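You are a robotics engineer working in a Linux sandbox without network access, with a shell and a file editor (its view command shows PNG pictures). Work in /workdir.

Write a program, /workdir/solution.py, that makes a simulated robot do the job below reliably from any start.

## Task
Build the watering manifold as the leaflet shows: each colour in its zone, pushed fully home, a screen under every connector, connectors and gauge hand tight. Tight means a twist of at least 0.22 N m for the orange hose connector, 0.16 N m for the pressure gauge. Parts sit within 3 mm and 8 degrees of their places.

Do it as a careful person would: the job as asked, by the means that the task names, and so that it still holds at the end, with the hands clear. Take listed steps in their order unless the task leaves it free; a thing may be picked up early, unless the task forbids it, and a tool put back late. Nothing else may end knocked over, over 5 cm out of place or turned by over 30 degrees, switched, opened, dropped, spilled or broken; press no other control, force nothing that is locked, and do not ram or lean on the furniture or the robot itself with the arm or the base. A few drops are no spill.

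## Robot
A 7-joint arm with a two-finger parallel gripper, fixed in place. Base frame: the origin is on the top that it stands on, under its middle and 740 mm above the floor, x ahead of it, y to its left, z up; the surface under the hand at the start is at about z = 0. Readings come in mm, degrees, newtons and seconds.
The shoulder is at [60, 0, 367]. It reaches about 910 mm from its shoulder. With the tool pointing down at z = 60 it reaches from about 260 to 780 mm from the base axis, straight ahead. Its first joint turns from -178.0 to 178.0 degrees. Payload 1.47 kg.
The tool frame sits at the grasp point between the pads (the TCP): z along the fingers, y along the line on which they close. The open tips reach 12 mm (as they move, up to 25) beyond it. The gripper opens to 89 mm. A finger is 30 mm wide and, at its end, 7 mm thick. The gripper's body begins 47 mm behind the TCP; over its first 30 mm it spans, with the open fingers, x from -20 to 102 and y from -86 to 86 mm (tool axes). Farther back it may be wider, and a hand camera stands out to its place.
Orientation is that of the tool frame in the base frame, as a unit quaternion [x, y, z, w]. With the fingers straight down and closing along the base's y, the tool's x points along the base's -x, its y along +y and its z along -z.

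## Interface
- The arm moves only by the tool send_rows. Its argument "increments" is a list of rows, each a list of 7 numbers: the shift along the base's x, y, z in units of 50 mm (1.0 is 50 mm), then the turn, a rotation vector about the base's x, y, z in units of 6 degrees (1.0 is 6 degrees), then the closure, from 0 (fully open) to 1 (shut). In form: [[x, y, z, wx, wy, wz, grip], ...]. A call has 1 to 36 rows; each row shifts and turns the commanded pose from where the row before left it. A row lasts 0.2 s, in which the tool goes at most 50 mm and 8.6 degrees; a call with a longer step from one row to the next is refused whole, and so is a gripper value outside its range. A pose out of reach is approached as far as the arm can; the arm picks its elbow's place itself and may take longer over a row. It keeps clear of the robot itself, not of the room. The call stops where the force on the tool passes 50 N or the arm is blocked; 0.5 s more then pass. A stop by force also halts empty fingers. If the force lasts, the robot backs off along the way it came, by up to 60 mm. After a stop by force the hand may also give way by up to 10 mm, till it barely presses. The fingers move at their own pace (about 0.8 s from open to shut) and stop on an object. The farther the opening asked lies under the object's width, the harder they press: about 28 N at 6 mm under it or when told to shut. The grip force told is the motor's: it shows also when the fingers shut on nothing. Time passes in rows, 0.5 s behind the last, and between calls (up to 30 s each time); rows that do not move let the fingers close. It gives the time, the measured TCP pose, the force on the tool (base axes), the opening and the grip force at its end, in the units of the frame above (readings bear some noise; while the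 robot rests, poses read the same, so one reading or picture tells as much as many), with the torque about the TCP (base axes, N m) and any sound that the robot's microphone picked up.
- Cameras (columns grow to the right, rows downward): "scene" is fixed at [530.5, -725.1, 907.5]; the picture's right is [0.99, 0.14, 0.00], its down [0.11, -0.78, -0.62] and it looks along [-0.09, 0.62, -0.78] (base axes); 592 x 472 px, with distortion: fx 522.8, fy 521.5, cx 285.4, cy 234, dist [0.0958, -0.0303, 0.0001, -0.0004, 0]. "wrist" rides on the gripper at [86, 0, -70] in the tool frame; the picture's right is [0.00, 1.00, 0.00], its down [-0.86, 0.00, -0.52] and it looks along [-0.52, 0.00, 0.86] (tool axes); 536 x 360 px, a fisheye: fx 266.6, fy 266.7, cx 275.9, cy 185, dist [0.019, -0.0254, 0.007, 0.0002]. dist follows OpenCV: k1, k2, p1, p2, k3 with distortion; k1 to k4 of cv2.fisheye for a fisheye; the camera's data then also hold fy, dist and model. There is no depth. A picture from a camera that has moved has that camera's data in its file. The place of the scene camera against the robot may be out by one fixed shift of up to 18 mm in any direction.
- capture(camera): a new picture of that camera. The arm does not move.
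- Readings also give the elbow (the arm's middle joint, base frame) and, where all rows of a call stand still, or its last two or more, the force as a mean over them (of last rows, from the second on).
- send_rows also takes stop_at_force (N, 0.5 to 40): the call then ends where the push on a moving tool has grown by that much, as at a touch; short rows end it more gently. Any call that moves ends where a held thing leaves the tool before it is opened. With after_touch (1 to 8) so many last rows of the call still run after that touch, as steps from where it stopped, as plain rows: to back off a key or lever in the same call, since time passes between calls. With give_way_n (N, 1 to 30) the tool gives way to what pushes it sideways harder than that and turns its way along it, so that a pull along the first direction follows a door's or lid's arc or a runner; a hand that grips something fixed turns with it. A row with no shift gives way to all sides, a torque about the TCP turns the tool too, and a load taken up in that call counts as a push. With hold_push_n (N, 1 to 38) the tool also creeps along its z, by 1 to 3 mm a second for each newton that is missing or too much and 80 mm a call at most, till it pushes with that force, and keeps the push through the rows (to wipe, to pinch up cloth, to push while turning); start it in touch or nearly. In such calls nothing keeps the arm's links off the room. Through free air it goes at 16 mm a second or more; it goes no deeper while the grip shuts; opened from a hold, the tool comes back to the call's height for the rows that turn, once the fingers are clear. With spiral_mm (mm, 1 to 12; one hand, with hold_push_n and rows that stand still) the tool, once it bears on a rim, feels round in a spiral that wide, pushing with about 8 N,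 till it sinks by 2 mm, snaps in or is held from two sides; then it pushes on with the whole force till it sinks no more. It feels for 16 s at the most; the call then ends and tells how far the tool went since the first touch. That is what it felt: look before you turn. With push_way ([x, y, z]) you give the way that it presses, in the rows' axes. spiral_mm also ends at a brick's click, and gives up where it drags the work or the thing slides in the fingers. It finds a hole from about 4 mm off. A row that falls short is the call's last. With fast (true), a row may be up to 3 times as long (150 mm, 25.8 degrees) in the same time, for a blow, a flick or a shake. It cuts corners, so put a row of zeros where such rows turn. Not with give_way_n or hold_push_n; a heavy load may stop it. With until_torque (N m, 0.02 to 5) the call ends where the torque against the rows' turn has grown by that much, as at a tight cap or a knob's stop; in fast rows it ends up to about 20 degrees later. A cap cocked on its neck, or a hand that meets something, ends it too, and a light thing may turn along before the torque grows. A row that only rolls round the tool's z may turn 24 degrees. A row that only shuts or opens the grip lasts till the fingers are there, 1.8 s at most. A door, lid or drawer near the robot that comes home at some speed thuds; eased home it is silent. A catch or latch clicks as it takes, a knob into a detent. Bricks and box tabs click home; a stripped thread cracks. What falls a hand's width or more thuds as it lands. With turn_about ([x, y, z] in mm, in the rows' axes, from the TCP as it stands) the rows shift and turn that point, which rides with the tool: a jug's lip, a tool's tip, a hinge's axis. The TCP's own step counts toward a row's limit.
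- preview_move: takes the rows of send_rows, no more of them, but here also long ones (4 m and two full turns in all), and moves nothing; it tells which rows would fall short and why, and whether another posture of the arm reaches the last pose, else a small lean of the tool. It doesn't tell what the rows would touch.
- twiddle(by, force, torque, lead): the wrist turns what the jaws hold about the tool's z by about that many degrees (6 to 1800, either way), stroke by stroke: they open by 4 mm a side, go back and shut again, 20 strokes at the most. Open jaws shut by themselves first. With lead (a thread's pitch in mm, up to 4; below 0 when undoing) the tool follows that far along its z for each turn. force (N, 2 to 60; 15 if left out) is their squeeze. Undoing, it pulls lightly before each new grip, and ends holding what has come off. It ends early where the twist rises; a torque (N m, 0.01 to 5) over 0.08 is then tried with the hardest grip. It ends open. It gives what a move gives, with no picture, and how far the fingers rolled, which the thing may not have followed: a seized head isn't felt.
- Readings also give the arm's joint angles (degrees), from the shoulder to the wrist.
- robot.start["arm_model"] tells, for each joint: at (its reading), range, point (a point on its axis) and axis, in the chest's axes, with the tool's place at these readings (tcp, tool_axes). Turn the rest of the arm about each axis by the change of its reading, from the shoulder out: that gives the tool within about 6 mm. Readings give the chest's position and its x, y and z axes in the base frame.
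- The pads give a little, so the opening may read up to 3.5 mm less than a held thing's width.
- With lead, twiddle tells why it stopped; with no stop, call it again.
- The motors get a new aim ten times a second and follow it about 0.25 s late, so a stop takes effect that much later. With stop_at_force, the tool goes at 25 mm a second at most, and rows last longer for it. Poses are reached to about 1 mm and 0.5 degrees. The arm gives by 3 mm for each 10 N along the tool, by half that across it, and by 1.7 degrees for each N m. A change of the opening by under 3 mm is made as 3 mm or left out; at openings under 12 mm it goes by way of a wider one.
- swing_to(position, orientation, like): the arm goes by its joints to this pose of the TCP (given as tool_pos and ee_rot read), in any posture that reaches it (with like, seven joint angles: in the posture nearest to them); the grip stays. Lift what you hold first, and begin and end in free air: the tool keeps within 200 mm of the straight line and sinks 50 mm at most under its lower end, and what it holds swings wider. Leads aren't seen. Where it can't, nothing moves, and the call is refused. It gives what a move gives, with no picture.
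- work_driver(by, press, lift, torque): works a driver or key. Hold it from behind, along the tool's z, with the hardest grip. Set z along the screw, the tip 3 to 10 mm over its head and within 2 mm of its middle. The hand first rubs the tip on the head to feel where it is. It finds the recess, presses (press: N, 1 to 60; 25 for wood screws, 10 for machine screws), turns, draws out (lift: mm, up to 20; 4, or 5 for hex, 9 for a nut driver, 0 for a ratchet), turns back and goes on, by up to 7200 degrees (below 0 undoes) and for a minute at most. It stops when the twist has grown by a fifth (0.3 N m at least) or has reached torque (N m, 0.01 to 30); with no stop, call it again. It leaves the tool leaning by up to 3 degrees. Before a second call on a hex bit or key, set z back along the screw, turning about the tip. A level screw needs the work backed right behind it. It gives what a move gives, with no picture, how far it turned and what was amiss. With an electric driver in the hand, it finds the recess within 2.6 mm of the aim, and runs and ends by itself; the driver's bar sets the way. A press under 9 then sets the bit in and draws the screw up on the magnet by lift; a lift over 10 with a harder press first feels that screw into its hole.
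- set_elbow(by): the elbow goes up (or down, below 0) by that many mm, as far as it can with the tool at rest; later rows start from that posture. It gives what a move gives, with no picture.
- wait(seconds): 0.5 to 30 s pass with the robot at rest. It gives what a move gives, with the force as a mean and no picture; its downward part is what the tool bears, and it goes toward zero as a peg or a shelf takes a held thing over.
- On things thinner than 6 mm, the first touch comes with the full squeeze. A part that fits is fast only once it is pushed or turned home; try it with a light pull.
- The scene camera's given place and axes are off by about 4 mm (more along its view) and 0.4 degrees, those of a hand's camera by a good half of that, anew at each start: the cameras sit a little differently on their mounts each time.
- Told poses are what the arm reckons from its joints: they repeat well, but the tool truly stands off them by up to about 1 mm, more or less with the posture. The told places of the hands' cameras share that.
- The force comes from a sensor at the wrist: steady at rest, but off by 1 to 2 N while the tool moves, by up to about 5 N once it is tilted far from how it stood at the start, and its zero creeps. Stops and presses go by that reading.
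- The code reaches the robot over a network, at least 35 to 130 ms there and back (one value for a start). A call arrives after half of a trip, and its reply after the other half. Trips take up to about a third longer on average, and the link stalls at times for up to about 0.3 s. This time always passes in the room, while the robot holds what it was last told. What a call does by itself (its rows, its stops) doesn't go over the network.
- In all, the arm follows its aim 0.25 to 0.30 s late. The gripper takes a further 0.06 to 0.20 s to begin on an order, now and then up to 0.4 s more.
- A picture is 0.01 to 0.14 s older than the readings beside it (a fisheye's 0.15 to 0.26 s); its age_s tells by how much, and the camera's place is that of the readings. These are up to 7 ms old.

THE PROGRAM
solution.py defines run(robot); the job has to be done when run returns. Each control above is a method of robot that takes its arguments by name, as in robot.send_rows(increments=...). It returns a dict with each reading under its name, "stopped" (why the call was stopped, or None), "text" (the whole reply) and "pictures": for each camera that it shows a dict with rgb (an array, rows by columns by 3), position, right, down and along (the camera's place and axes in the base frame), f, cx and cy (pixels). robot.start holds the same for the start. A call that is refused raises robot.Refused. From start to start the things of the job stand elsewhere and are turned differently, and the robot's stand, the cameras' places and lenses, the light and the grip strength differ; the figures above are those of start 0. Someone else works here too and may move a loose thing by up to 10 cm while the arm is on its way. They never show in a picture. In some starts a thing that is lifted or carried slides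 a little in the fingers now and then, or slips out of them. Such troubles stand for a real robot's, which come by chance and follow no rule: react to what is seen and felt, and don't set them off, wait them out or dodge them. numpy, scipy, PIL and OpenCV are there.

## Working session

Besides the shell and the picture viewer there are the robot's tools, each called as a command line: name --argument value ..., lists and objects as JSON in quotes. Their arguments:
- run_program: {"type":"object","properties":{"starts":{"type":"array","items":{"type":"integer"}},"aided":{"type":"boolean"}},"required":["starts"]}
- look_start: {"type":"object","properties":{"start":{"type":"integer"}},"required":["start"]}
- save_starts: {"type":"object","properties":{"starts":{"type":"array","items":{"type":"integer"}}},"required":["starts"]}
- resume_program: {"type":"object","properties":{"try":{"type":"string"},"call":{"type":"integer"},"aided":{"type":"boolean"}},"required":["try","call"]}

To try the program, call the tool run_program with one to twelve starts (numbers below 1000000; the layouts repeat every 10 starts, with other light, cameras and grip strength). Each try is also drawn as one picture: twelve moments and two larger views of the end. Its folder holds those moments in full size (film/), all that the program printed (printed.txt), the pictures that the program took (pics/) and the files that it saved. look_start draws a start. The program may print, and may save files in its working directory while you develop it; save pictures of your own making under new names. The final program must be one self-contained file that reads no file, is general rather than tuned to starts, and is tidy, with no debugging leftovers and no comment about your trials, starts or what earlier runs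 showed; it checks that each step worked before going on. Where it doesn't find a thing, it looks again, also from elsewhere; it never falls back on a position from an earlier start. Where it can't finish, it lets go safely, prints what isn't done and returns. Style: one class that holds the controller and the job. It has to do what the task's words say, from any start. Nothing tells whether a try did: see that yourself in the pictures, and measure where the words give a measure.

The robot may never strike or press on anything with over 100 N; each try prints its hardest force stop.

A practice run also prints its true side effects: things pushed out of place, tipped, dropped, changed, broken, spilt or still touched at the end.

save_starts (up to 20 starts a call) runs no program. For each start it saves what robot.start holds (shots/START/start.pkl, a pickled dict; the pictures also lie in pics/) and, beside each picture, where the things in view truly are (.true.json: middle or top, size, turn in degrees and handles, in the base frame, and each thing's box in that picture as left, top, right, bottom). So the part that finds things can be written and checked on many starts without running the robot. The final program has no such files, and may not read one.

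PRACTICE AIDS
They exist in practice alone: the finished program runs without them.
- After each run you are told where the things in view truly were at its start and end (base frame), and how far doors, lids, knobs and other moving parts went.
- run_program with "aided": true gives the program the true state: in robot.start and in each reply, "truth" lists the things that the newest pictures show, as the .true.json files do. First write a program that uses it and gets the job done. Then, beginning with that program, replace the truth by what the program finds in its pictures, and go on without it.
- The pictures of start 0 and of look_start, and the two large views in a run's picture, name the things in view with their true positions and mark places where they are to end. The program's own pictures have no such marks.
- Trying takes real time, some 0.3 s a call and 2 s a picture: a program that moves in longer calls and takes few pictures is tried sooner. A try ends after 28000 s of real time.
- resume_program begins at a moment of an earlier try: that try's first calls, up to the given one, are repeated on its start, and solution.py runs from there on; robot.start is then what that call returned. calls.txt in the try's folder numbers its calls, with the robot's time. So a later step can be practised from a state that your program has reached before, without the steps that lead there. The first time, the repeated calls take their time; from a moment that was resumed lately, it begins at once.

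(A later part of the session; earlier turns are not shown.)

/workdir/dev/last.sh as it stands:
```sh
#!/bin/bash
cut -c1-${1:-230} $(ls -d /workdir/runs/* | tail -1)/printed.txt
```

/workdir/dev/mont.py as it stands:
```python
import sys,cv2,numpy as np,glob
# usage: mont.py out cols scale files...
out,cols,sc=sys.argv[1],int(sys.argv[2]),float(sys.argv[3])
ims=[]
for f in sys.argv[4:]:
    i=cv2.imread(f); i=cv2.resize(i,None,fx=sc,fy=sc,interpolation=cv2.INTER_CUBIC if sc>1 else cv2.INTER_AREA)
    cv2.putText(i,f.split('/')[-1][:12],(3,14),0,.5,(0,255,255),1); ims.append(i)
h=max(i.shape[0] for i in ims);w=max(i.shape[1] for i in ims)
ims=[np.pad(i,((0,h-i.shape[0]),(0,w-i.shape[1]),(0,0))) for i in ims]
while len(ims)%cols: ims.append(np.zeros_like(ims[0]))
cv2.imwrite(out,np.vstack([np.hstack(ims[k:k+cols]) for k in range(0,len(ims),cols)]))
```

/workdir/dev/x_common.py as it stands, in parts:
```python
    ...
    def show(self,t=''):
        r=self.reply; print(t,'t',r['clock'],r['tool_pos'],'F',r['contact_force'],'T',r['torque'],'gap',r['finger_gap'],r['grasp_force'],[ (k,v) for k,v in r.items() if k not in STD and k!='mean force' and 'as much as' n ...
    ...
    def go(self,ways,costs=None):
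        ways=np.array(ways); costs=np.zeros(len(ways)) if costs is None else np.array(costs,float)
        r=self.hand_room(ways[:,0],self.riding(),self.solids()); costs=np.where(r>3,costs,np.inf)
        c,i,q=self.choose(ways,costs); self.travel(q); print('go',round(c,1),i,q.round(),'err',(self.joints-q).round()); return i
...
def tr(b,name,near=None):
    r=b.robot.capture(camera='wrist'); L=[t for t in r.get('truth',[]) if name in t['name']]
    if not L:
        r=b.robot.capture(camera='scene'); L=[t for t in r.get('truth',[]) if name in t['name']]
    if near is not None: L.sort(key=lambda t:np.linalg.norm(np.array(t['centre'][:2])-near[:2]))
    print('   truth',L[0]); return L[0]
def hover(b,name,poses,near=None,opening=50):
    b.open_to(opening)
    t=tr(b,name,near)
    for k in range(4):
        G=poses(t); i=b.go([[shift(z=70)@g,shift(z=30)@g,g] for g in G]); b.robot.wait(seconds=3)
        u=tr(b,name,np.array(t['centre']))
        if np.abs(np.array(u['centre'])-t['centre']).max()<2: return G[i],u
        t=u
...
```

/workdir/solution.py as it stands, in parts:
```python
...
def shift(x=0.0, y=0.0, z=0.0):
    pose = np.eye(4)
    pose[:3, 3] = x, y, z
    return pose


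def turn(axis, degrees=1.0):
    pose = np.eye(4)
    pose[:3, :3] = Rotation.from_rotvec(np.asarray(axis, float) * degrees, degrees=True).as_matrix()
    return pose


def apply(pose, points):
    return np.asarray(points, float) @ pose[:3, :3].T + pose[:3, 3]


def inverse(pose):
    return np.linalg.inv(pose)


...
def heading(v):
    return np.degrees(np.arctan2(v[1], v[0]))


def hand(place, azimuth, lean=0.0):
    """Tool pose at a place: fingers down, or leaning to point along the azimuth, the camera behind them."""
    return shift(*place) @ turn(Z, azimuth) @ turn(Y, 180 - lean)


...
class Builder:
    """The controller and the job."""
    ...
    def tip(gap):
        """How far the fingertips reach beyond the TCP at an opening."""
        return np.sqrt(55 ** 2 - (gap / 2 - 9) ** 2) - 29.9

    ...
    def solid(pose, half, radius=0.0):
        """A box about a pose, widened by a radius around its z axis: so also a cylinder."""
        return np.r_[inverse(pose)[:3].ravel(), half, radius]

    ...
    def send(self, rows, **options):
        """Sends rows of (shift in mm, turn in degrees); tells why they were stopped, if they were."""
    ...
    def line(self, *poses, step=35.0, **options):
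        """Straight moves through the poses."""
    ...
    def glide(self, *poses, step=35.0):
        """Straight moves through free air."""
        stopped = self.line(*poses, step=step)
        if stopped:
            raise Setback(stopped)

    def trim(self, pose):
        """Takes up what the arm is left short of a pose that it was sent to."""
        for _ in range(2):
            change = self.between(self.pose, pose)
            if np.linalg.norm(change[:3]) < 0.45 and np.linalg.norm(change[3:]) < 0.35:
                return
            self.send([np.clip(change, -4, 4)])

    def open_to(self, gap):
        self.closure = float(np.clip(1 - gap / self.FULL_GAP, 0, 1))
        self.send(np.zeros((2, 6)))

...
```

```bash
cd /workdir && dev/last.sh 420; tail -1 $(ls -d runs/* | tail -1)/calls.txt
```

```text
   truth {'name': 'orange hose connector', 'centre': [459.0, 296.0, 18.0], 'size': [35.0, 35.0, 40.0], 'yaw': 144.0, 'tilt': 0, 'foot_top_z': [-2.0, 38.0]}
go 0.2 6 [ 33.  28.   4. 122.  -3.  30. -51.] err [ 1.  0. -1. -0.  1.  0. -1.]
   truth {'name': 'orange hose connector', 'centre': [459.0, 296.0, 18.0], 'size': [35.0, 35.0, 40.0], 'yaw': 144.0, 'tilt': 0, 'foot_top_z': [-2.0, 38.0]}
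shut t 283.7 [458.2, 295.9, 25.6] F [-0.8, -0.4, 0.0] T [0.07, -0.1, 0.0] gap 34.4 28.1 [] 
   truth {'name': 'orange hose connector', 'centre': [459.0, 296.0, 98.0], 'size': [35.0, 35.0, 40.0], 'yaw': 143.0, 'tilt': 0, 'foot_top_z': [78.0, 118.0]}
go 0.2 5 [  7.  17.   0. 113.  -0.  51. -38.] err [ 1.  0. -1. -0.  0.  0. -0.]
   truth {'name': 'orange hose connector', 'centre': [580.0, 62.0, 187.0], 'size': [35.0, 35.0, 40.0], 'yaw': 97.0, 'tilt': 1, 'foot_top_z': [167.0, 207.0]}
touch -1.9 t 294.2 [580.7, 62.8, 186.5] F [-1.3, -0.6, 0.1] T [0.08, -0.11, 0.0] gap 34.4 28.1 [] STOP
   truth {'name': 'orange hose connector', 'centre': [581.0, 63.0, 179.0], 'size': [35.0, 35.0, 40.0], 'yaw': 97.0, 'tilt': 0, 'foot_top_z': [159.0, 199.0]}
turn -4.6 t 297.8 [580.3, 62.7, 183.8] F [-3.1, -0.2, 4.7] T [-0.14, 0.08, 0.03] gap 34.4 28.1 [] 
   truth {'name': 'orange hose connector', 'centre': [581.0, 62.0, 176.0], 'size': [35.0, 35.0, 40.0], 'yaw': -4.0, 'tilt': 1, 'foot_top_z': [156.0, 196.0]}
   truth red shut-off valve [580.0, 69.0, 127.0] -180.0 1 [94.0, 161.0]
26.5
tool_pos: [579.8, 64.0, 181.3]
ee_rot: [0.886, -0.464, -0.002, 0.003]
contact_force: [-0.9, -0.5, -0.2]
mean force: [-1.03, -0.45, -0.21]
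torque: [0.06, -0.13, 0.0]
finger_gap: 51.1
grasp_force: 0.0
joint angles: [21.0, 22.0, -14.9, 114.5, 7.7, 44.8, 57.0]
elbow: [211.0, 43.9, 620.1]
chest position: [0.1, 0.1, 367.1]
chest axes: [[1.0, 0.0, 0.0], [0.0, 1.0, 0.0], [0.0, 0.0, 1.0]]
fingers rolled: 360.0
strokes: 4
tw -7.1 t 326.5 [579.8, 64.0, 181.3] F [-0.9, -0.5, -0.2] T [0.06, -0.13, 0.0] gap 51.1 0.0 [('fingers rolled', 360.0), ('strokes', 4)] 
   truth {'name': 'orange hose connector', 'centre': [580.0, 63.0, 174.0], 'size': [35.0, 35.0, 40.0], 'yaw': -4.0, 'tilt': 0, 'foot_top_z': [154.0, 194.0]}
   truth red shut-off valve [580.0, 70.0, 127.0] 180.0 0 [94.0, 160.0]
   truth white riser [580.0, 63.0, 82.0] 89.0 0 [51.0, 113.0]
55.7
tool_pos: [579.9, 63.6, 179.0]
ee_rot: [0.886, -0.464, -0.005, 0.003]
contact_force: [-0.9, -0.4, -0.3]
mean force: [-0.82, -0.38, -0.38]
torque: [0.07, -0.12, 0.0]
finger_gap: 51.1
grasp_force: 0.0
joint angles: [20.9, 22.5, -14.9, 114.2, 8.0, 45.0, 56.6]
elbow: [213.0, 44.2, 617.9]
chest position: [0.1, 0.1, 367.1]
chest axes: [[1.0, 0.0, 0.0], [0.0, 1.0, 0.0], [0.0, 0.0, 1.0]]
fingers rolled: 360.0
strokes: 4
tw -9.4 t 355.7 [579.9, 63.6, 179.0] F [-0.9, -0.4, -0.3] T [0.07, -0.12, 0.0] gap 51.1 0.0 [('fingers rolled', 360.0), ('strokes', 4)] 
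   truth {'name': 'orange hose connector', 'centre': [580.0, 63.0, 172.0], 'size': [35.0, 35.0, 40.0], 'yaw': -4.0, 'tilt': 0, 'foot_top_z': [152.0, 192.0]}
   truth red shut-off valve [580.0, 70.0, 127.0] 180.0 0 [94.0, 160.0]
   truth white riser [580.0, 63.0, 82.0] 89.0 0 [51.0, 113.0]
.3
tool_pos: [580.2, 64.1, 177.4]
ee_rot: [0.887, -0.462, -0.004, 0.003]
contact_force: [-1.1, -0.1, -0.2]
mean force: [-0.94, -0.29, -0.33]
torque: [0.03, -0.15, -0.01]
finger_gap: 51.1
grasp_force: 0.0
joint angles: [20.6, 22.6, -14.4, 114.4, 7.9, 44.5, 56.6]
elbow: [214.0, 44.1, 617.9]
chest position: [0.1, 0.1, 367.1]
chest axes: [[1.0, 0.0, 0.0], [0.0, 1.0, 0.0], [0.0, 0.0, 1.0]]
fingers rolled: 360.0
strokes: 4
tw -11.0 t 385.3 [580.2, 64.1, 177.4] F [-1.1, -0.1, -0.2] T [0.03, -0.15, -0.01] gap 51.1 0.0 [('fingers rolled', 360.0), ('strokes', 4)] 
   truth {'name': 'orange hose connector', 'centre': [581.0, 63.0, 170.0], 'size': [35.0, 35.0, 40.0], 'yaw': -4.0, 'tilt': 1, 'foot_top_z': [150.0, 191.0]}
   truth red shut-off valve [587.0, 63.0, 127.0] 88.0 1 [94.0, 161.0]
   truth white riser [580.0, 63.0, 82.0] 89.0 0 [51.0, 113.0]
 429.0
tool_pos: [580.3, 62.3, 177.0]
ee_rot: [0.887, -0.461, -0.006, 0.0]
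contact_force: [-1.0, -0.3, -0.3]
mean force: [-0.95, -0.17, -0.16]
torque: [0.04, -0.13, 0.0]
finger_gap: 51.1
grasp_force: 0.1
joint angles: [20.3, 22.7, -14.4, 114.3, 8.4, 44.6, 55.7]
elbow: [213.9, 43.1, 618.0]
chest position: [0.1, 0.1, 367.1]
chest axes: [[1.0, 0.0, 0.0], [0.0, 1.0, 0.0], [0.0, 0.0, 1.0]]
fingers rolled: 360.0
strokes: 6
tw -11.4 t 429.0 [580.3, 62.3, 177.0] F [-1.0, -0.3, -0.3] T [0.04, -0.13, 0.0] gap 51.1 0.1 [('fingers rolled', 360.0), ('strokes', 6)] 
   truth {'name': 'orange hose connector', 'centre': [580.0, 62.0, 170.0], 'size': [35.0, 35.0, 40.0], 'yaw': -43.0, 'tilt': 0, 'foot_top_z': [150.0, 190.0]}
   truth red shut-off valve [585.0, 58.0, 127.0] 50.0 0 [94.0, 160.0]
   truth white riser [580.0, 63.0, 82.0] 89.0 0 [51.0, 113.0]
1.9
tool_pos: [580.0, 62.3, 177.0]
ee_rot: [0.887, -0.462, -0.009, 0.002]
contact_force: [-1.1, -0.6, -0.3]
mean force: [-0.87, -0.36, -0.32]
torque: [0.09, -0.15, 0.01]
finger_gap: 51.6
grasp_force: 0.0
joint angles: [19.3, 22.7, -13.4, 114.0, 7.8, 45.1, 56.3]
elbow: [214.9, 41.9, 617.8]
chest position: [0.1, 0.1, 367.1]
chest axes: [[1.0, 0.0, 0.0], [0.0, 1.0, 0.0], [0.0, 0.0, 1.0]]
fingers rolled: 360.0
strokes: 6
tw -11.4 t 471.9 [580.0, 62.3, 177.0] F [-1.1, -0.6, -0.3] T [0.09, -0.15, 0.01] gap 51.6 0.0 [('fingers rolled', 360.0), ('strokes', 6)] 
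   truth {'name': 'orange hose connector', 'centre': [580.0, 63.0, 170.0], 'size': [35.0, 35.0, 40.0], 'yaw': -82.0, 'tilt': 0, 'foot_top_z': [150.0, 190.0]}
   truth red shut-off valve [582.0, 56.0, 127.0] 12.0 0 [94.0, 160.0]
   truth white riser [580.0, 63.0, 82.0] 89.0 0 [51.0, 113.0]
15.6
tool_pos: [580.2, 62.4, 177.3]
ee_rot: [0.887, -0.461, -0.014, 0.006]
contact_force: [-0.7, -0.5, -0.5]
mean force: [-0.64, -0.26, -0.52]
torque: [0.08, -0.08, 0.0]
finger_gap: 51.6
grasp_force: 0.1
joint angles: [18.9, 23.1, -13.1, 113.1, 7.6, 46.2, 56.4]
elbow: [216.8, 40.9, 616.0]
chest position: [0.1, 0.1, 367.1]
chest axes: [[1.0, 0.0, 0.0], [0.0, 1.0, 0.0], [0.0, 0.0, 1.0]]
fingers rolled: 360.0
strokes: 6
tw -11.1 t 515.6 [580.2, 62.4, 177.3] F [-0.7, -0.5, -0.5] T [0.08, -0.08, 0.0] gap 51.6 0.1 [('fingers rolled', 360.0), ('strokes', 6)] 
   truth {'name': 'orange hose connector', 'centre': [580.0, 62.0, 170.0], 'size': [35.0, 35.0, 40.0], 'yaw': -121.0, 'tilt': 1, 'foot_top_z': [150.0, 190.0]}
   truth red shut-off valve [577.0, 57.0, 127.0] -26.0 1 [94.0, 161.0]
   truth white riser [580.0, 63.0, 82.0] 89.0 0 [51.0, 113.0]
251 515.8 s capture
```

```bash
cd /workdir && cat >> dev/x_common.py <<'EOF'
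def yaws(b,*names,near=(580,63)):
    r=b.robot.capture(camera='wrist'); out=[]
    for n in names:
        L=[t for t in r.get('truth',[]) if n in t['name'] and np.hypot(t['centre'][0]-near[0],t['centre'][1]-near[1])<30]
        out+=[(n,t['yaw'],t['foot_top_z'][0],t['tilt']) for t in L]
    print('      ',out)
EOF
cat > dev/x_r.py <<'EOF'
def run(robot):
    b=Builder(robot,shift(460,63,-2)@turn(Z,180))
    print(b.low,b.high)
    b.glide(hand([580,63,177],heading(-b.pose[:3,0]))@turn(Z,-100))
    for push in (0,15,30):
      for lim in ((0.16,0.19,0.22,0.25,0.28) if push==0 else (0.22,0.28,0.34,0.4)):
        b.open_to(0); o=dict(hold_push_n=push) if push else {}
        if push: b.send(np.zeros((8,6)),**o)
        t0=b.reply['torque'][2]; h0=heading(b.pose[:3,0])
        b.send([[0,0,0,0,0,-1.5]]*14,until_torque=lim,**o)
        print('push',push,'lim',lim,'t0',t0,'T',b.reply['torque'],'F',b.force,'rolled %.1f'%(heading(b.pose[:3,0])-h0),str(b.reply['stopped'])[:40]); yaws(b,'conn','valve','riser')
        b.send([[0,0,push*.4,0,0,0]]); b.open_to(45); b.glide(hand([580,63,177],h0+180))
EOF
cat src/*.py dev/x_common.py dev/x_r.py > solution.py
```

```text
(no output)
```

resume_program --try "017_start2" --call 251 --aided true

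```text
start 2: the program ran to its end; ended at 641 s after 87 calls; force stops 0; side effects: none; picture: runs/018_start2/film.png
truly, at the start (base frame, mm): filter screen middle [570.0, 243.0, 7.0], turned 10.0 degrees; filter screen middle [363.0, 126.0, 7.0], turned -149.0 degrees; filter screen middle [407.0, -24.0, 7.0], turned -169.0 degrees; white riser middle [711.0, 258.0, 11.0], turned -162.0 degrees; red shut-off valve middle [218.0, 172.0, 14.0], turned 81.0 degrees; orange hose connector middle [460.0, -5.0, 18.0], turned -70.0 degrees; grey riser middle [587.0, 323.0, 11.0], turned -55.0 degrees; blue shut-off valve middle [346.0, -20.0, 14.0], turned 1.0 degrees; orange hose connector middle [675.0, 72.0, 18.0], turned 149.0 degrees; purple riser middle [618.0, -6.0, 11.0], turned 94.0 degrees; green shut-off valve middle [294.0, 366.0, 14.0], turned 180.0 degrees; orange hose connector middle [459.0, 296.0, 18.0], turned 144.0 degrees; pressure gauge middle [317.0, 270.0, 20.0], turned 60.0 degrees; plywood screen holder middle [460.0, 183.0, 11.0], turned 180.0 degrees; manifold leaflet middle [460.0, -166.0, 131.0], turned -180.0 degrees
truly, at the end (base frame, mm): filter screen middle [363.0, 126.0, 7.0], turned -149.0 degrees; filter screen middle [407.0, -24.0, 7.0], turned -169.0 degrees; white riser middle [580.0, 63.0, 82.0], turned 89.0 degrees; red shut-off valve middle [575.0, 68.0, 127.0], turned -134.0 degrees; orange hose connector middle [460.0, -5.0, 18.0], turned -70.0 degrees; grey riser middle [500.0, 63.0, 89.0], turned 88.0 degrees; blue shut-off valve middle [346.0, -20.0, 14.0], turned 1.0 degrees; orange hose connector middle [675.0, 72.0, 18.0], turned 149.0 degrees; purple riser middle [618.0, -6.0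, 11.0], turned 94.0 degrees; green shut-off valve middle [294.0, 366.0, 14.0], turned 180.0 degrees; orange hose connector middle [580.0, 63.0, 170.0], turned 127.0 degrees; pressure gauge middle [317.0, 270.0, 20.0], turned 60.0 degrees; plywood screen holder middle [460.0, 183.0, 11.0], turned 180.0 degrees; manifold leaflet middle [460.0, -166.0, 131.0], turned -180.0 degrees; yellow tube middle [805.0, 98.0, 3.0]; yellow stem plug middle [805.0, -9.0, 5.0], turned 0.0 degrees
. 175.]
push 0 lim 0.16 t0 0.01 T [0.05, -0.13, -0.14] F [-1.1 -0.2 -0.4] rolled -0.9 stopped in row 3: the torque grew by the
       [('conn', -121.0, 150.0, 2), ('valve', -24.0, 94.0, 2), ('riser', 89.0, 51.0, 0)]
push 0 lim 0.19 t0 0.01 T [0.08, -0.11, -0.16] F [-1.  -0.4 -0.3] rolled -1.4 stopped in row 3: the torque grew by the
       [('conn', -122.0, 150.0, 2), ('valve', -26.0, 94.0, 2), ('riser', 89.0, 51.0, 0)]
push 0 lim 0.22 t0 0.01 T [0.08, -0.14, 0.17] F [-1.2 -0.4 -0.2] rolled -20.6 None
       [('conn', -143.0, 150.0, 1), ('valve', -46.0, 94.0, 1), ('riser', 89.0, 51.0, 0)]
push 0 lim 0.25 t0 0.0 T [0.02, -0.1, 0.19] F [-0.9 -0.4 -0.6] rolled -20.7 None
       [('conn', -163.0, 150.0, 1), ('valve', -66.0, 94.0, 1), ('riser', 89.0, 51.0, 0)]
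push 0 lim 0.28 t0 0.01 T [-0.01, -0.16, 0.19] F [-0.9 -0.7 -0.3] rolled -20.6 None
       [('conn', 176.0, 150.0, 1), ('valve', -86.0, 94.0, 1), ('riser', 89.0, 51.0, 0)]
push 15 lim 0.22 t0 -0.01 T [0.08, -0.15, -0.15] F [-1.1 -0.3  0.3] rolled -1.1 stopped in row 3: the torque grew by the
       [('conn', 176.0, 150.0, 1), ('valve', -87.0, 94.0, 1), ('riser', 89.0, 51.0, 0)]
push 15 lim 0.28 t0 -0.01 T [0.06, -0.1, -0.13] F [-1.2 -0.2  0.3] rolled -1.6 stopped in row 3: the torque grew by the
       [('conn', 174.0, 150.0, 1), ('valve', -88.0, 94.0, 1), ('riser', 89.0, 51.0, 0)]
push 15 lim 0.34 t0 -0.03 T [0.02, 0.1, 0.21] F [-5.8 -0.2 15. ] rolled -20.4 None
       [('conn', 165.0, 150.0, 2), ('valve', -97.0, 94.0, 2), ('riser', 89.0, 51.0, 0)]
push 15 lim 0.4 t0 0.0 T [-0.01, -0.13, 0.25] F [-4.8 -2.2 15. ] rolled -20.3 None
       [('conn', 151.0, 150.0, 1), ('valve', -110.0, 94.0, 1), ('riser', 89.0, 51.0, 0)]
push 30 lim 0.22 t0 -0.01 T [0.06, -0.16, -0.09] F [-1.7 -1.3  0.2] rolled -0.5 stopped in row 2: the torque grew by the
       [('conn', 150.0, 150.0, 1), ('valve', -111.0, 94.0, 1), ('riser', 89.0, 51.0, 0)]
push 30 lim 0.28 t0 -0.03 T [0.1, -0.17, -0.07] F [-2.5  0.   0.7] rolled -4.5 stopped in row 5: the torque grew by the
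       [('conn', 148.0, 150.0, 1), ('valve', -113.0, 94.0, 1), ('riser', 89.0, 51.0, 0)]
push 30 lim 0.34 t0 0.0 T [0.12, -0.14, -0.09] F [-2.4 -0.8  0.7] rolled -4.8 stopped in row 5: the torque grew by the
       [('conn', 146.0, 150.0, 2), ('valve', -115.0, 94.0, 2), ('riser', 89.0, 51.0, 0)]
push 30 lim 0.4 t0 -0.01 T [0.16, 0.23, 0.28] F [-10.5  -0.9  29.3] rolled -20.4 None
       [('conn', 127.0, 150.0, 1), ('valve', -134.0, 94.0, 1), ('riser', 89.0, 51.0, 0)]
```

```bash
cd /workdir && grep -n twiddle runs/017_start2/calls.txt; dev/last.sh | head -3; cat > dev/x_r.py <<'EOF'
def run(robot):
    b=Builder(robot,shift(460,63,-2)@turn(Z,180))
    print(b.joints)
    t=hand([580,63,179],heading(-b.pose[:3,0]))
    b.glide(t@turn(Z,-190)@turn(Z,95), t@turn(Z,-190)); b.trim(t@turn(Z,-190)); print(b.joints)
    b.open_to(0)
    tot=0
    for d in [40,40,40,40,20,20,10,10,10,10]+[5]*4+[2]*12:
        n=int(d/10)+1
        b.send([[0,0,-2.2*d/360/n,0,0,-d/n]]*n); tot+=d
        print(tot,'Tz',b.reply['torque'][2],'Fz',b.force[2],end=''); yaws(b,'conn','valve')
EOF
cat src/*.py dev/x_common.py dev/x_r.py > solution.py
```

```text
228:228 326.5 s twiddle
232:232 355.7 s twiddle
236:236 385.3 s twiddle
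240:240 429.0 s twiddle
244:244 471.9 s twiddle
248:248 515.6 s twiddle
[-175. -116. -175.   -3. -175.  -95. -175.] [175. 118. 175. 181. 175. 178. 175.]
push 0 lim 0.16 t0 0.01 T [0.05, -0.13, -0.14] F [-1.1 -0.2 -0.4] rolled -0.9 stopped in row 3: the torque grew by the
       [('conn', -121.0, 150.0, 2), ('valve', -24.0, 94.0, 2), ('riser', 89.0, 51.0, 0)]
```

resume_program --try "017_start2" --call 232 --aided true

```text
start 2: the program ran to its end; ended at 392 s after 56 calls; force stops 0; side effects: mf nipple2 is still touched; picture: runs/019_start2/film.png
truly, at the start (base frame, mm): filter screen middle [570.0, 243.0, 7.0], turned 10.0 degrees; filter screen middle [363.0, 126.0, 7.0], turned -149.0 degrees; filter screen middle [407.0, -24.0, 7.0], turned -169.0 degrees; white riser middle [711.0, 258.0, 11.0], turned -162.0 degrees; red shut-off valve middle [218.0, 172.0, 14.0], turned 81.0 degrees; orange hose connector middle [460.0, -5.0, 18.0], turned -70.0 degrees; grey riser middle [587.0, 323.0, 11.0], turned -55.0 degrees; blue shut-off valve middle [346.0, -20.0, 14.0], turned 1.0 degrees; orange hose connector middle [675.0, 72.0, 18.0], turned 149.0 degrees; purple riser middle [618.0, -6.0, 11.0], turned 94.0 degrees; green shut-off valve middle [294.0, 366.0, 14.0], turned 180.0 degrees; orange hose connector middle [459.0, 296.0, 18.0], turned 144.0 degrees; pressure gauge middle [317.0, 270.0, 20.0], turned 60.0 degrees; plywood screen holder middle [460.0, 183.0, 11.0], turned 180.0 degrees; manifold leaflet middle [460.0, -166.0, 131.0], turned -180.0 degrees
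truly, at the end (base frame, mm): filter screen middle [363.0, 126.0, 7.0], turned -149.0 degrees; filter screen middle [407.0, -24.0, 7.0], turned -169.0 degrees; white riser middle [580.0, 63.0, 82.0], turned 89.0 degrees; red shut-off valve middle [582.0, 69.0, 128.0], turned 160.0 degrees; orange hose connector middle [460.0, -5.0, 18.0], turned -70.0 degrees; grey riser middle [500.0, 63.0, 89.0], turned 88.0 degrees; blue shut-off valve middle [346.0, -20.0, 14.0], turned 1.0 degrees; orange hose connector middle [675.0, 72.0, 18.0], turned 149.0 degrees; purple riser middle [618.0, -6.0, 11.0], turned 94.0 degrees; green shut-off valve middle [294.0, 366.0, 14.0], turned 180.0 degrees; orange hose connector middle [580.0, 63.0, 171.0], turned 74.0 degrees; pressure gauge middle [317.0, 270.0, 20.0], turned 60.0 degrees; plywood screen holder middle [460.0, 183.0, 11.0], turned 180.0 degrees; manifold leaflet middle [460.0, -166.0, 131.0], turned -180.0 degrees; yellow tube middle [805.0, 98.0, 3.0]; yellow stem plug middle [805.0, -9.0, 5.0], turned 0.0 degrees
[ 21.8  22.3 -15.5 114.5   7.2  44.6  57.6]
[  -8.5   22.6   16.5  114.5   -9.1   44.5 -121.2]
40 Tz 0.01 Fz -0.1       [('conn', -42.0, 151.0, 0), ('valve', 180.0, 94.0, 0)]
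80 Tz 0.04 Fz -0.2       [('conn', -82.0, 151.0, 0), ('valve', 180.0, 94.0, 0)]
120 Tz 0.01 Fz -0.2       [('conn', -122.0, 151.0, 0), ('valve', 180.0, 94.0, 0)]
160 Tz 0.0 Fz -0.1       [('conn', -162.0, 151.0, 0), ('valve', 180.0, 94.0, 0)]
180 Tz 0.01 Fz -0.2       [('conn', 178.0, 151.0, 0), ('valve', 180.0, 94.0, 0)]
200 Tz 0.05 Fz -0.2       [('conn', 158.0, 151.0, 0), ('valve', 179.0, 94.0, 0)]
210 Tz 0.04 Fz -0.1       [('conn', 148.0, 151.0, 0), ('valve', 179.0, 94.0, 0)]
220 Tz 0.02 Fz -0.3       [('conn', 138.0, 150.0, 0), ('valve', 179.0, 94.0, 0)]
230 Tz 0.04 Fz -0.1       [('conn', 128.0, 150.0, 0), ('valve', 179.0, 94.0, 0)]
240 Tz 0.01 Fz -0.3       [('conn', 118.0, 150.0, 0), ('valve', 179.0, 94.0, 0)]
245 Tz 0.02 Fz -0.1       [('conn', 113.0, 150.0, 0), ('valve', 179.0, 94.0, 0)]
250 Tz 0.03 Fz -0.2       [('conn', 108.0, 150.0, 0), ('valve', 179.0, 94.0, 0)]
255 Tz 0.03 Fz -0.2       [('conn', 103.0, 150.0, 0), ('valve', 179.0, 94.0, 0)]
260 Tz 0.07 Fz -0.3       [('conn', 98.0, 150.0, 0), ('valve', 179.0, 94.0, 0)]
262 Tz 0.1 Fz -0.2       [('conn', 96.0, 150.0, 0), ('valve', 179.0, 94.0, 0)]
264 Tz 0.16 Fz -0.3       [('conn', 94.0, 150.0, 0), ('valve', 179.0, 94.0, 0)]
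266 Tz 0.15 Fz 0.0       [('conn', 92.0, 150.0, 0), ('valve', 177.0, 94.0, 0)]
268 Tz 0.15 Fz -0.2       [('conn', 90.0, 151.0, 0), ('valve', 175.0, 95.0, 0)]
270 Tz 0.12 Fz -0.1       [('conn', 88.0, 151.0, 0), ('valve', 173.0, 95.0, 0)]
272 Tz 0.18 Fz -0.2       [('conn', 86.0, 151.0, 0), ('valve', 171.0, 95.0, 0)]
274 Tz 0.14 Fz -0.3       [('conn', 85.0, 151.0, 0), ('valve', 170.0, 95.0, 0)]
276 Tz 0.14 Fz -0.2       [('conn', 82.0, 151.0, 0), ('valve', 168.0, 95.0, 0)]
278 Tz 0.12 Fz -0.3       [('conn', 80.0, 151.0, 0), ('valve', 166.0, 95.0, 0)]
280 Tz 0.15 Fz -0.4       [('conn', 78.0, 151.0, 0), ('valve', 164.0, 95.0, 0)]
282 Tz 0.16 Fz -0.3       [('conn', 76.0, 151.0, 0), ('valve', 162.0, 95.0, 0)]
284 Tz 0.16 Fz -0.2       [('conn', 74.0, 151.0, 0), ('valve', 160.0, 95.0, 0)]
```

```bash
cd /workdir && dev/last.sh 200 | head -16; tail -1 $(ls -d runs/* | tail -1)/calls.txt
```

```text
[ 21.8  22.3 -15.5 114.5   7.2  44.6  57.6]
[  -8.5   22.6   16.5  114.5   -9.1   44.5 -121.2]
40 Tz 0.01 Fz -0.1       [('conn', -42.0, 151.0, 0), ('valve', 180.0, 94.0, 0)]
80 Tz 0.04 Fz -0.2       [('conn', -82.0, 151.0, 0), ('valve', 180.0, 94.0, 0)]
120 Tz 0.01 Fz -0.2       [('conn', -122.0, 151.0, 0), ('valve', 180.0, 94.0, 0)]
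160 Tz 0.0 Fz -0.1       [('conn', -162.0, 151.0, 0), ('valve', 180.0, 94.0, 0)]
180 Tz 0.01 Fz -0.2       [('conn', 178.0, 151.0, 0), ('valve', 180.0, 94.0, 0)]
200 Tz 0.05 Fz -0.2       [('conn', 158.0, 151.0, 0), ('valve', 179.0, 94.0, 0)]
210 Tz 0.04 Fz -0.1       [('conn', 148.0, 151.0, 0), ('valve', 179.0, 94.0, 0)]
220 Tz 0.02 Fz -0.3       [('conn', 138.0, 150.0, 0), ('valve', 179.0, 94.0, 0)]
230 Tz 0.04 Fz -0.1       [('conn', 128.0, 150.0, 0), ('valve', 179.0, 94.0, 0)]
240 Tz 0.01 Fz -0.3       [('conn', 118.0, 150.0, 0), ('valve', 179.0, 94.0, 0)]
245 Tz 0.02 Fz -0.1       [('conn', 113.0, 150.0, 0), ('valve', 179.0, 94.0, 0)]
250 Tz 0.03 Fz -0.2       [('conn', 108.0, 150.0, 0), ('valve', 179.0, 94.0, 0)]
255 Tz 0.03 Fz -0.2       [('conn', 103.0, 150.0, 0), ('valve', 179.0, 94.0, 0)]
260 Tz 0.07 Fz -0.3       [('conn', 98.0, 150.0, 0), ('valve', 179.0, 94.0, 0)]
288 391.8 s capture
```

```bash
cd /workdir && cat > dev/x_r.py <<'EOF'
def run(robot):
    b=Builder(robot,shift(460,63,-2)@turn(Z,180))
    b.extra.append(b.solid(shift(500,63,100),(0,0,28),14))
    b.extra.append(b.solid(shift(580,63,130),(0,0,63),20))
    b.open_to(60); b.glide(shift(z=50)@b.aim)
    g,u=hover(b,'gauge',lambda t:[hand([*t['centre'][:2],-2+b.tip(49)+22],a) for a in range(0,360,45)],opening=70)
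    b.glide(g); b.trim(g); b.open_to(0); b.show('shut'); b.glide(shift(z=80)@g); tr(b,'gauge')
    b.in_hand=inverse(g)@shift(*g[:2,3],-2); b.held=P
    T=[hand([340,63,70+b.tip(49)+22],a) for a in range(0,360,20)]
    i=b.go([[shift(z=z)@t for z in (40,10,-10)]+[t@turn(Z,a) for a in range(20,241,20)] for t in T]); t=T[i]
    b.glide(shift(z=6)@t); b.trim(shift(z=6)@t); tr(b,'gauge')
    b.line(shift(z=-15)@t,step=1,stop_at_force=3); b.show('touch %.1f'%(b.pose[2,3]-t[2,3])); tr(b,'gauge')
    for k in range(12):
        h0=b.joints[6]; z0=b.pose[2,3]
        s=b.send([[0]*6]*2+[[0,0,0,0,0,-12]]*20,hold_push_n=4,until_torque=0.1); print('dz %.1f'%(b.pose[2,3]-t[2,3]),b.reply['clock'],b.force,b.reply['torque'],b.joints.round(),s,end=''); yaws(b,'gauge',near=(340,63))
        if s: break
        b.open_to(62); z=b.pose[2,3]; b.send([[0,0,0,0,0,20]]*12); b.trim(shift(z=z-t[2,3])@t); b.open_to(0)
    for k in range(40):
        b.send([[0,0,0,0,0,-2]]); print(k,b.reply['torque'][2],b.reply.get('heard'),'%.1f'%heading(b.pose[:3,0]),end=''); yaws(b,'gauge',near=(340,63))
        if b.reply.get('heard'): break
EOF
cat src/*.py dev/x_common.py dev/x_r.py > solution.py
```

```text
(no output)
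```

resume_program --try "019_start2" --call 288 --aided true

```text
start 2: the program ran to its end; ended at 546 s after 146 calls; force stops 0; side effects: none; picture: runs/020_start2/film.png
truly, at the start (base frame, mm): filter screen middle [570.0, 243.0, 7.0], turned 10.0 degrees; filter screen middle [363.0, 126.0, 7.0], turned -149.0 degrees; filter screen middle [407.0, -24.0, 7.0], turned -169.0 degrees; white riser middle [711.0, 258.0, 11.0], turned -162.0 degrees; red shut-off valve middle [218.0, 172.0, 14.0], turned 81.0 degrees; orange hose connector middle [460.0, -5.0, 18.0], turned -70.0 degrees; grey riser middle [587.0, 323.0, 11.0], turned -55.0 degrees; blue shut-off valve middle [346.0, -20.0, 14.0], turned 1.0 degrees; orange hose connector middle [675.0, 72.0, 18.0], turned 149.0 degrees; purple riser middle [618.0, -6.0, 11.0], turned 94.0 degrees; green shut-off valve middle [294.0, 366.0, 14.0], turned 180.0 degrees; orange hose connector middle [459.0, 296.0, 18.0], turned 144.0 degrees; pressure gauge middle [317.0, 270.0, 20.0], turned 60.0 degrees; plywood screen holder middle [460.0, 183.0, 11.0], turned 180.0 degrees; manifold leaflet middle [460.0, -166.0, 131.0], turned -180.0 degrees
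truly, at the end (base frame, mm): filter screen middle [363.0, 126.0, 7.0], turned -149.0 degrees; filter screen middle [407.0, -24.0, 7.0], turned -169.0 degrees; white riser middle [580.0, 63.0, 82.0], turned 89.0 degrees; red shut-off valve middle [582.0, 69.0, 128.0], turned 160.0 degrees; orange hose connector middle [460.0, -5.0, 18.0], turned -70.0 degrees; grey riser middle [500.0, 63.0, 89.0], turned 88.0 degrees; blue shut-off valve middle [346.0, -20.0, 14.0], turned 1.0 degrees; orange hose connector middle [675.0, 72.0, 18.0], turned 149.0 degrees; purple riser middle [618.0, -6.0, 11.0], turned 94.0 degrees; green shut-off valve middle [294.0, 366.0, 14.0], turned 180.0 degrees; orange hose connector middle [580.0, 63.0, 171.0], turned 74.0 degrees; pressure gauge middle [312.0, -247.0, 26.0], turned 169.0 degrees; plywood screen holder middle [460.0, 183.0, 11.0], turned 180.0 degrees; manifold leaflet middle [460.0, -166.0, 131.0], turned -180.0 degrees
ntre': [318.0, 270.0, 99.0], 'size': [50.0, 50.0, 43.0], 'yaw': 60.0, 'tilt': 0, 'foot_top_z': [77.0, 120.0]}
go 3.2 14 [ 21. -15.  -9. 166.  -5.  29. -84.] err [ 0.  0. -0. -0. -0.  0.  0.]
   truth {'name': 'pressure gauge', 'centre': [342.0, 59.0, 104.0], 'size': [50.0, 50.0, 43.0], 'yaw': -107.0, 'tilt': 4, 'foot_top_z': [80.0, 128.0]}
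touch -7.6 t 421.5 [340.6, 62.8, 107.3] F [-1.2, -0.3, 0.2] T [0.07, -0.14, 0.0] gap 48.8 26.5 [] STOP
   truth {'name': 'pressure gauge', 'centre': [342.0, 59.0, 92.0], 'size': [50.0, 50.0, 43.0], 'yaw': -107.0, 'tilt': 4, 'foot_top_z': [68.0, 115.0]}
dz -7.7 427.0 [-1.1  0.6  2.6] [0.07, -0.21, 0.01] [ 11.  -2.   1. 166.  -0.  16. 153.] None       [('gauge', 12.0, 68.0, 4)]
dz -20.7 441.5 [ 0.4 -2.4  4. ] [-0.03, -0.11, 0.03] [ 26.   2. -13. 166.   3.  13. 150.] None       []
dz -20.6 455.2 [-1.7 -0.2  3.5] [0.04, -0.15, 0.04] [ 22.   2.  -9. 166.   1.  13. 152.] None       []
dz -20.5 470.7 [-2.  -0.7  3.6] [0.11, -0.06, 0.02] [ 20.   2.  -8. 166.   0.  12. 154.] None       []
dz -20.7 486.3 [-2.6  1.   4.5] [0.13, -0.05, 0.02] [ 18.   2.  -5. 166.   1.  13. 152.] None       []
dz -20.8 502.4 [-1.  -0.4  3.4] [0.07, -0.05, 0.01] [ 18.   2.  -5. 166.   1.  13. 152.] None       []
dz -22.2 511.6 [-1.1 -0.5  2.2] [0.04, 0.28, -0.4] [  3.   2.   9. 166.  -2.  12. -85.] stopped in row 4: the torque grew by the amount asked; the commanded pose is now the measured one       []
0 0.63 None 98.8       []
1 0.71 None 97.0       []
2 0.68 None 95.0       []
3 0.61 None 92.9       []
4 0.58 None 91.1       []
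5 0.52 None 88.9       []
6 0.58 None 86.8       []
7 0.47 None 84.7       []
8 0.5 None 82.8       []
9 0.57 None 80.8       []
10 0.67 None 79.0       []
11 0.66 None 77.1       []
12 0.63 None 74.9       []
13 0.62 None 72.8       []
14 0.55 None 70.8       []
15 0.56 None 68.6       []
16 0.47 None 66.7       []
17 0.41 None 64.8       []
18 0.71 None 62.9       []
19 0.65 None 61.1       []
20 0.63 None 58.9       []
21 0.03 None 55.9       []
22 0.01 None 53.7       []
23 0.01 None 51.8       []
24 0.01 None 50.1       []
25 0.01 None 47.8       []
26 0.01 None 46.1       []
27 -0.01 None 43.9       []
28 -0.01 None 42.1       []
29 0.0 None 39.8       []
30 0.01 None 38.1       []
31 0.01 None 35.7       []
32 0.0 None 34.0       []
33 0.02 None 32.0       []
34 0.0 None 29.8       []
35 0.01 None 27.9       []
36 0.01 None 26.1       []
37 0.01 None 23.9       []
38 0.01 None 21.9       []
39 0.02 None 19.9       []
```

```bash
cd /workdir; dev/last.sh 220 | head -24; tail -1 $(ls -d runs/* | tail -1)/calls.txt
```

```text
   truth {'name': 'pressure gauge', 'centre': [317.0, 270.0, 20.0], 'size': [50.0, 50.0, 43.0], 'yaw': 60.0, 'tilt': 0, 'foot_top_z': [-2.0, 41.0]}
go 0.3 2 [ 59.   9. -11. 149.   5.  22. 133.] err [ 3.  0. -3. -0.  1.  0. -1.]
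   truth {'name': 'pressure gauge', 'centre': [317.0, 270.0, 20.0], 'size': [50.0, 50.0, 43.0], 'yaw': 60.0, 'tilt': 0, 'foot_top_z': [-2.0, 41.0]}
shut t 407.2 [317.9, 270.0, 43.9] F [-0.9, -0.2, -0.2] T [0.05, -0.13, -0.01] gap 49.2 27.5 [] 
   truth {'name': 'pressure gauge', 'centre': [318.0, 270.0, 99.0], 'size': [50.0, 50.0, 43.0], 'yaw': 60.0, 'tilt': 0, 'foot_top_z': [77.0, 120.0]}
go 3.2 14 [ 21. -15.  -9. 166.  -5.  29. -84.] err [ 0.  0. -0. -0. -0.  0.  0.]
   truth {'name': 'pressure gauge', 'centre': [342.0, 59.0, 104.0], 'size': [50.0, 50.0, 43.0], 'yaw': -107.0, 'tilt': 4, 'foot_top_z': [80.0, 128.0]}
touch -7.6 t 421.5 [340.6, 62.8, 107.3] F [-1.2, -0.3, 0.2] T [0.07, -0.14, 0.0] gap 48.8 26.5 [] STOP
   truth {'name': 'pressure gauge', 'centre': [342.0, 59.0, 92.0], 'size': [50.0, 50.0, 43.0], 'yaw': -107.0, 'tilt': 4, 'foot_top_z': [68.0, 115.0]}
dz -7.7 427.0 [-1.1  0.6  2.6] [0.07, -0.21, 0.01] [ 11.  -2.   1. 166.  -0.  16. 153.] None       [('gauge', 12.0, 68.0, 4)]
dz -20.7 441.5 [ 0.4 -2.4  4. ] [-0.03, -0.11, 0.03] [ 26.   2. -13. 166.   3.  13. 150.] None       []
dz -20.6 455.2 [-1.7 -0.2  3.5] [0.04, -0.15, 0.04] [ 22.   2.  -9. 166.   1.  13. 152.] None       []
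dz -20.5 470.7 [-2.  -0.7  3.6] [0.11, -0.06, 0.02] [ 20.   2.  -8. 166.   0.  12. 154.] None       []
dz -20.7 486.3 [-2.6  1.   4.5] [0.13, -0.05, 0.02] [ 18.   2.  -5. 166.   1.  13. 152.] None       []
dz -20.8 502.4 [-1.  -0.4  3.4] [0.07, -0.05, 0.01] [ 18.   2.  -5. 166.   1.  13. 152.] None       []
dz -22.2 511.6 [-1.1 -0.5  2.2] [0.04, 0.28, -0.4] [  3.   2.   9. 166.  -2.  12. -85.] stopped in row 4: the torque grew by the amount asked; the commanded pose is now the measured one       []
0 0.63 None 98.8       []
1 0.71 None 97.0       []
2 0.68 None 95.0       []
3 0.61 None 92.9       []
4 0.58 None 91.1       []
5 0.52 None 88.9       []
6 0.58 None 86.8       []
7 0.47 None 84.7       []
434 546.4 s capture
```

```bash
cd /workdir && sed -n 289,310p runs/020_start2/calls.txt; ls runs/020_start2/pics | sed -n 1,200p | grep png | head -12
```

```text
289 393.2 s send_rows
290 394.1 s send_rows
291 395.3 s send_rows
292 395.4 s capture
293 397.2 s swing_to
294 398.8 s swing_to
295 402.3 s wait
296 402.4 s capture
297 403.7 s send_rows
298 404.5 s send_rows
299 405.3 s send_rows
300 407.2 s send_rows
301 408.4 s send_rows
302 408.5 s capture
303 411.0 s swing_to
304 413.2 s swing_to
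305 415.4 s swing_to
306 416.3 s send_rows
307 417.1 s send_rows
308 417.9 s send_rows
309 417.9 s capture
310 421.5 s send_rows
337_wrist.png
342_wrist.png
346_wrist.png
352_wrist.png
360_wrist.png
362_wrist.png
364_wrist.png
372_wrist.png
378_wrist.png
386_wrist.png
393_wrist.png
401_wrist.png
```

```bash
cd /workdir && python3 dev/mont.py v/a.png 2 1.3 runs/020_start2/pics/{346,352,360,364}_wrist.png
cat > dev/x_r.py <<'EOF'
def run(robot):
    b=Builder(robot,shift(460,63,-2)@turn(Z,180))
    u=tr(b,'gauge'); c=np.array(u['centre']); print(b.pose, apply(inverse(b.pose),c))
    for a in (3,-3):
        b.glide(shift(*c)@turn(b.pose[:3,1],a)@shift(*-c)@b.aim); v=tr(b,'gauge')
        if v['tilt']<3: break
        b.glide(shift(*c)@turn(b.pose[:3,1],-a)@shift(*-c)@b.aim)
    b.glide(shift(340-v['centre'][0],63-v['centre'][1],0)@b.aim); u=tr(b,'gauge')
    t=shift(z=70+21.5-u['centre'][2])@b.aim
    b.line(shift(z=-15)@t,step=1,stop_at_force=3); b.show('touch %.1f'%(b.pose[2,3]-t[2,3])); tr(b,'gauge')
    for k in range(12):
        s=b.send([[0]*6]*2+[[0,0,0,0,0,-12]]*20,hold_push_n=4,until_torque=0.08); print('dz %.1f'%(b.pose[2,3]-t[2,3]),b.reply['clock'],b.force,b.reply['torque'],b.joints.round(),s,end=''); yaws(b,'gauge',near=(340,63))
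        if s: break
        if k==0:
            b.send([[0,0,3,0,0,0]]); b.show('pull')
            if b.force[2]>-2: return
            b.send([[0,0,-3,0,0,0]])
        b.open_to(62); z=b.pose[2,3]; b.send([[0,0,0,0,0,20]]*12); b.trim(hand([340,63,z],heading(-b.pose[:3,0]))); b.open_to(0)
    for k in range(24):
        b.send([[0,0,0,0,0,-2]]); print(k,b.reply['torque'][2],b.reply.get('heard'),'%.1f'%heading(b.pose[:3,0]),end=''); yaws(b,'gauge',near=(340,63))
        if b.reply.get('heard'): break
EOF
cat src/*.py dev/x_common.py dev/x_r.py > solution.py
```

```text
(no output)
```

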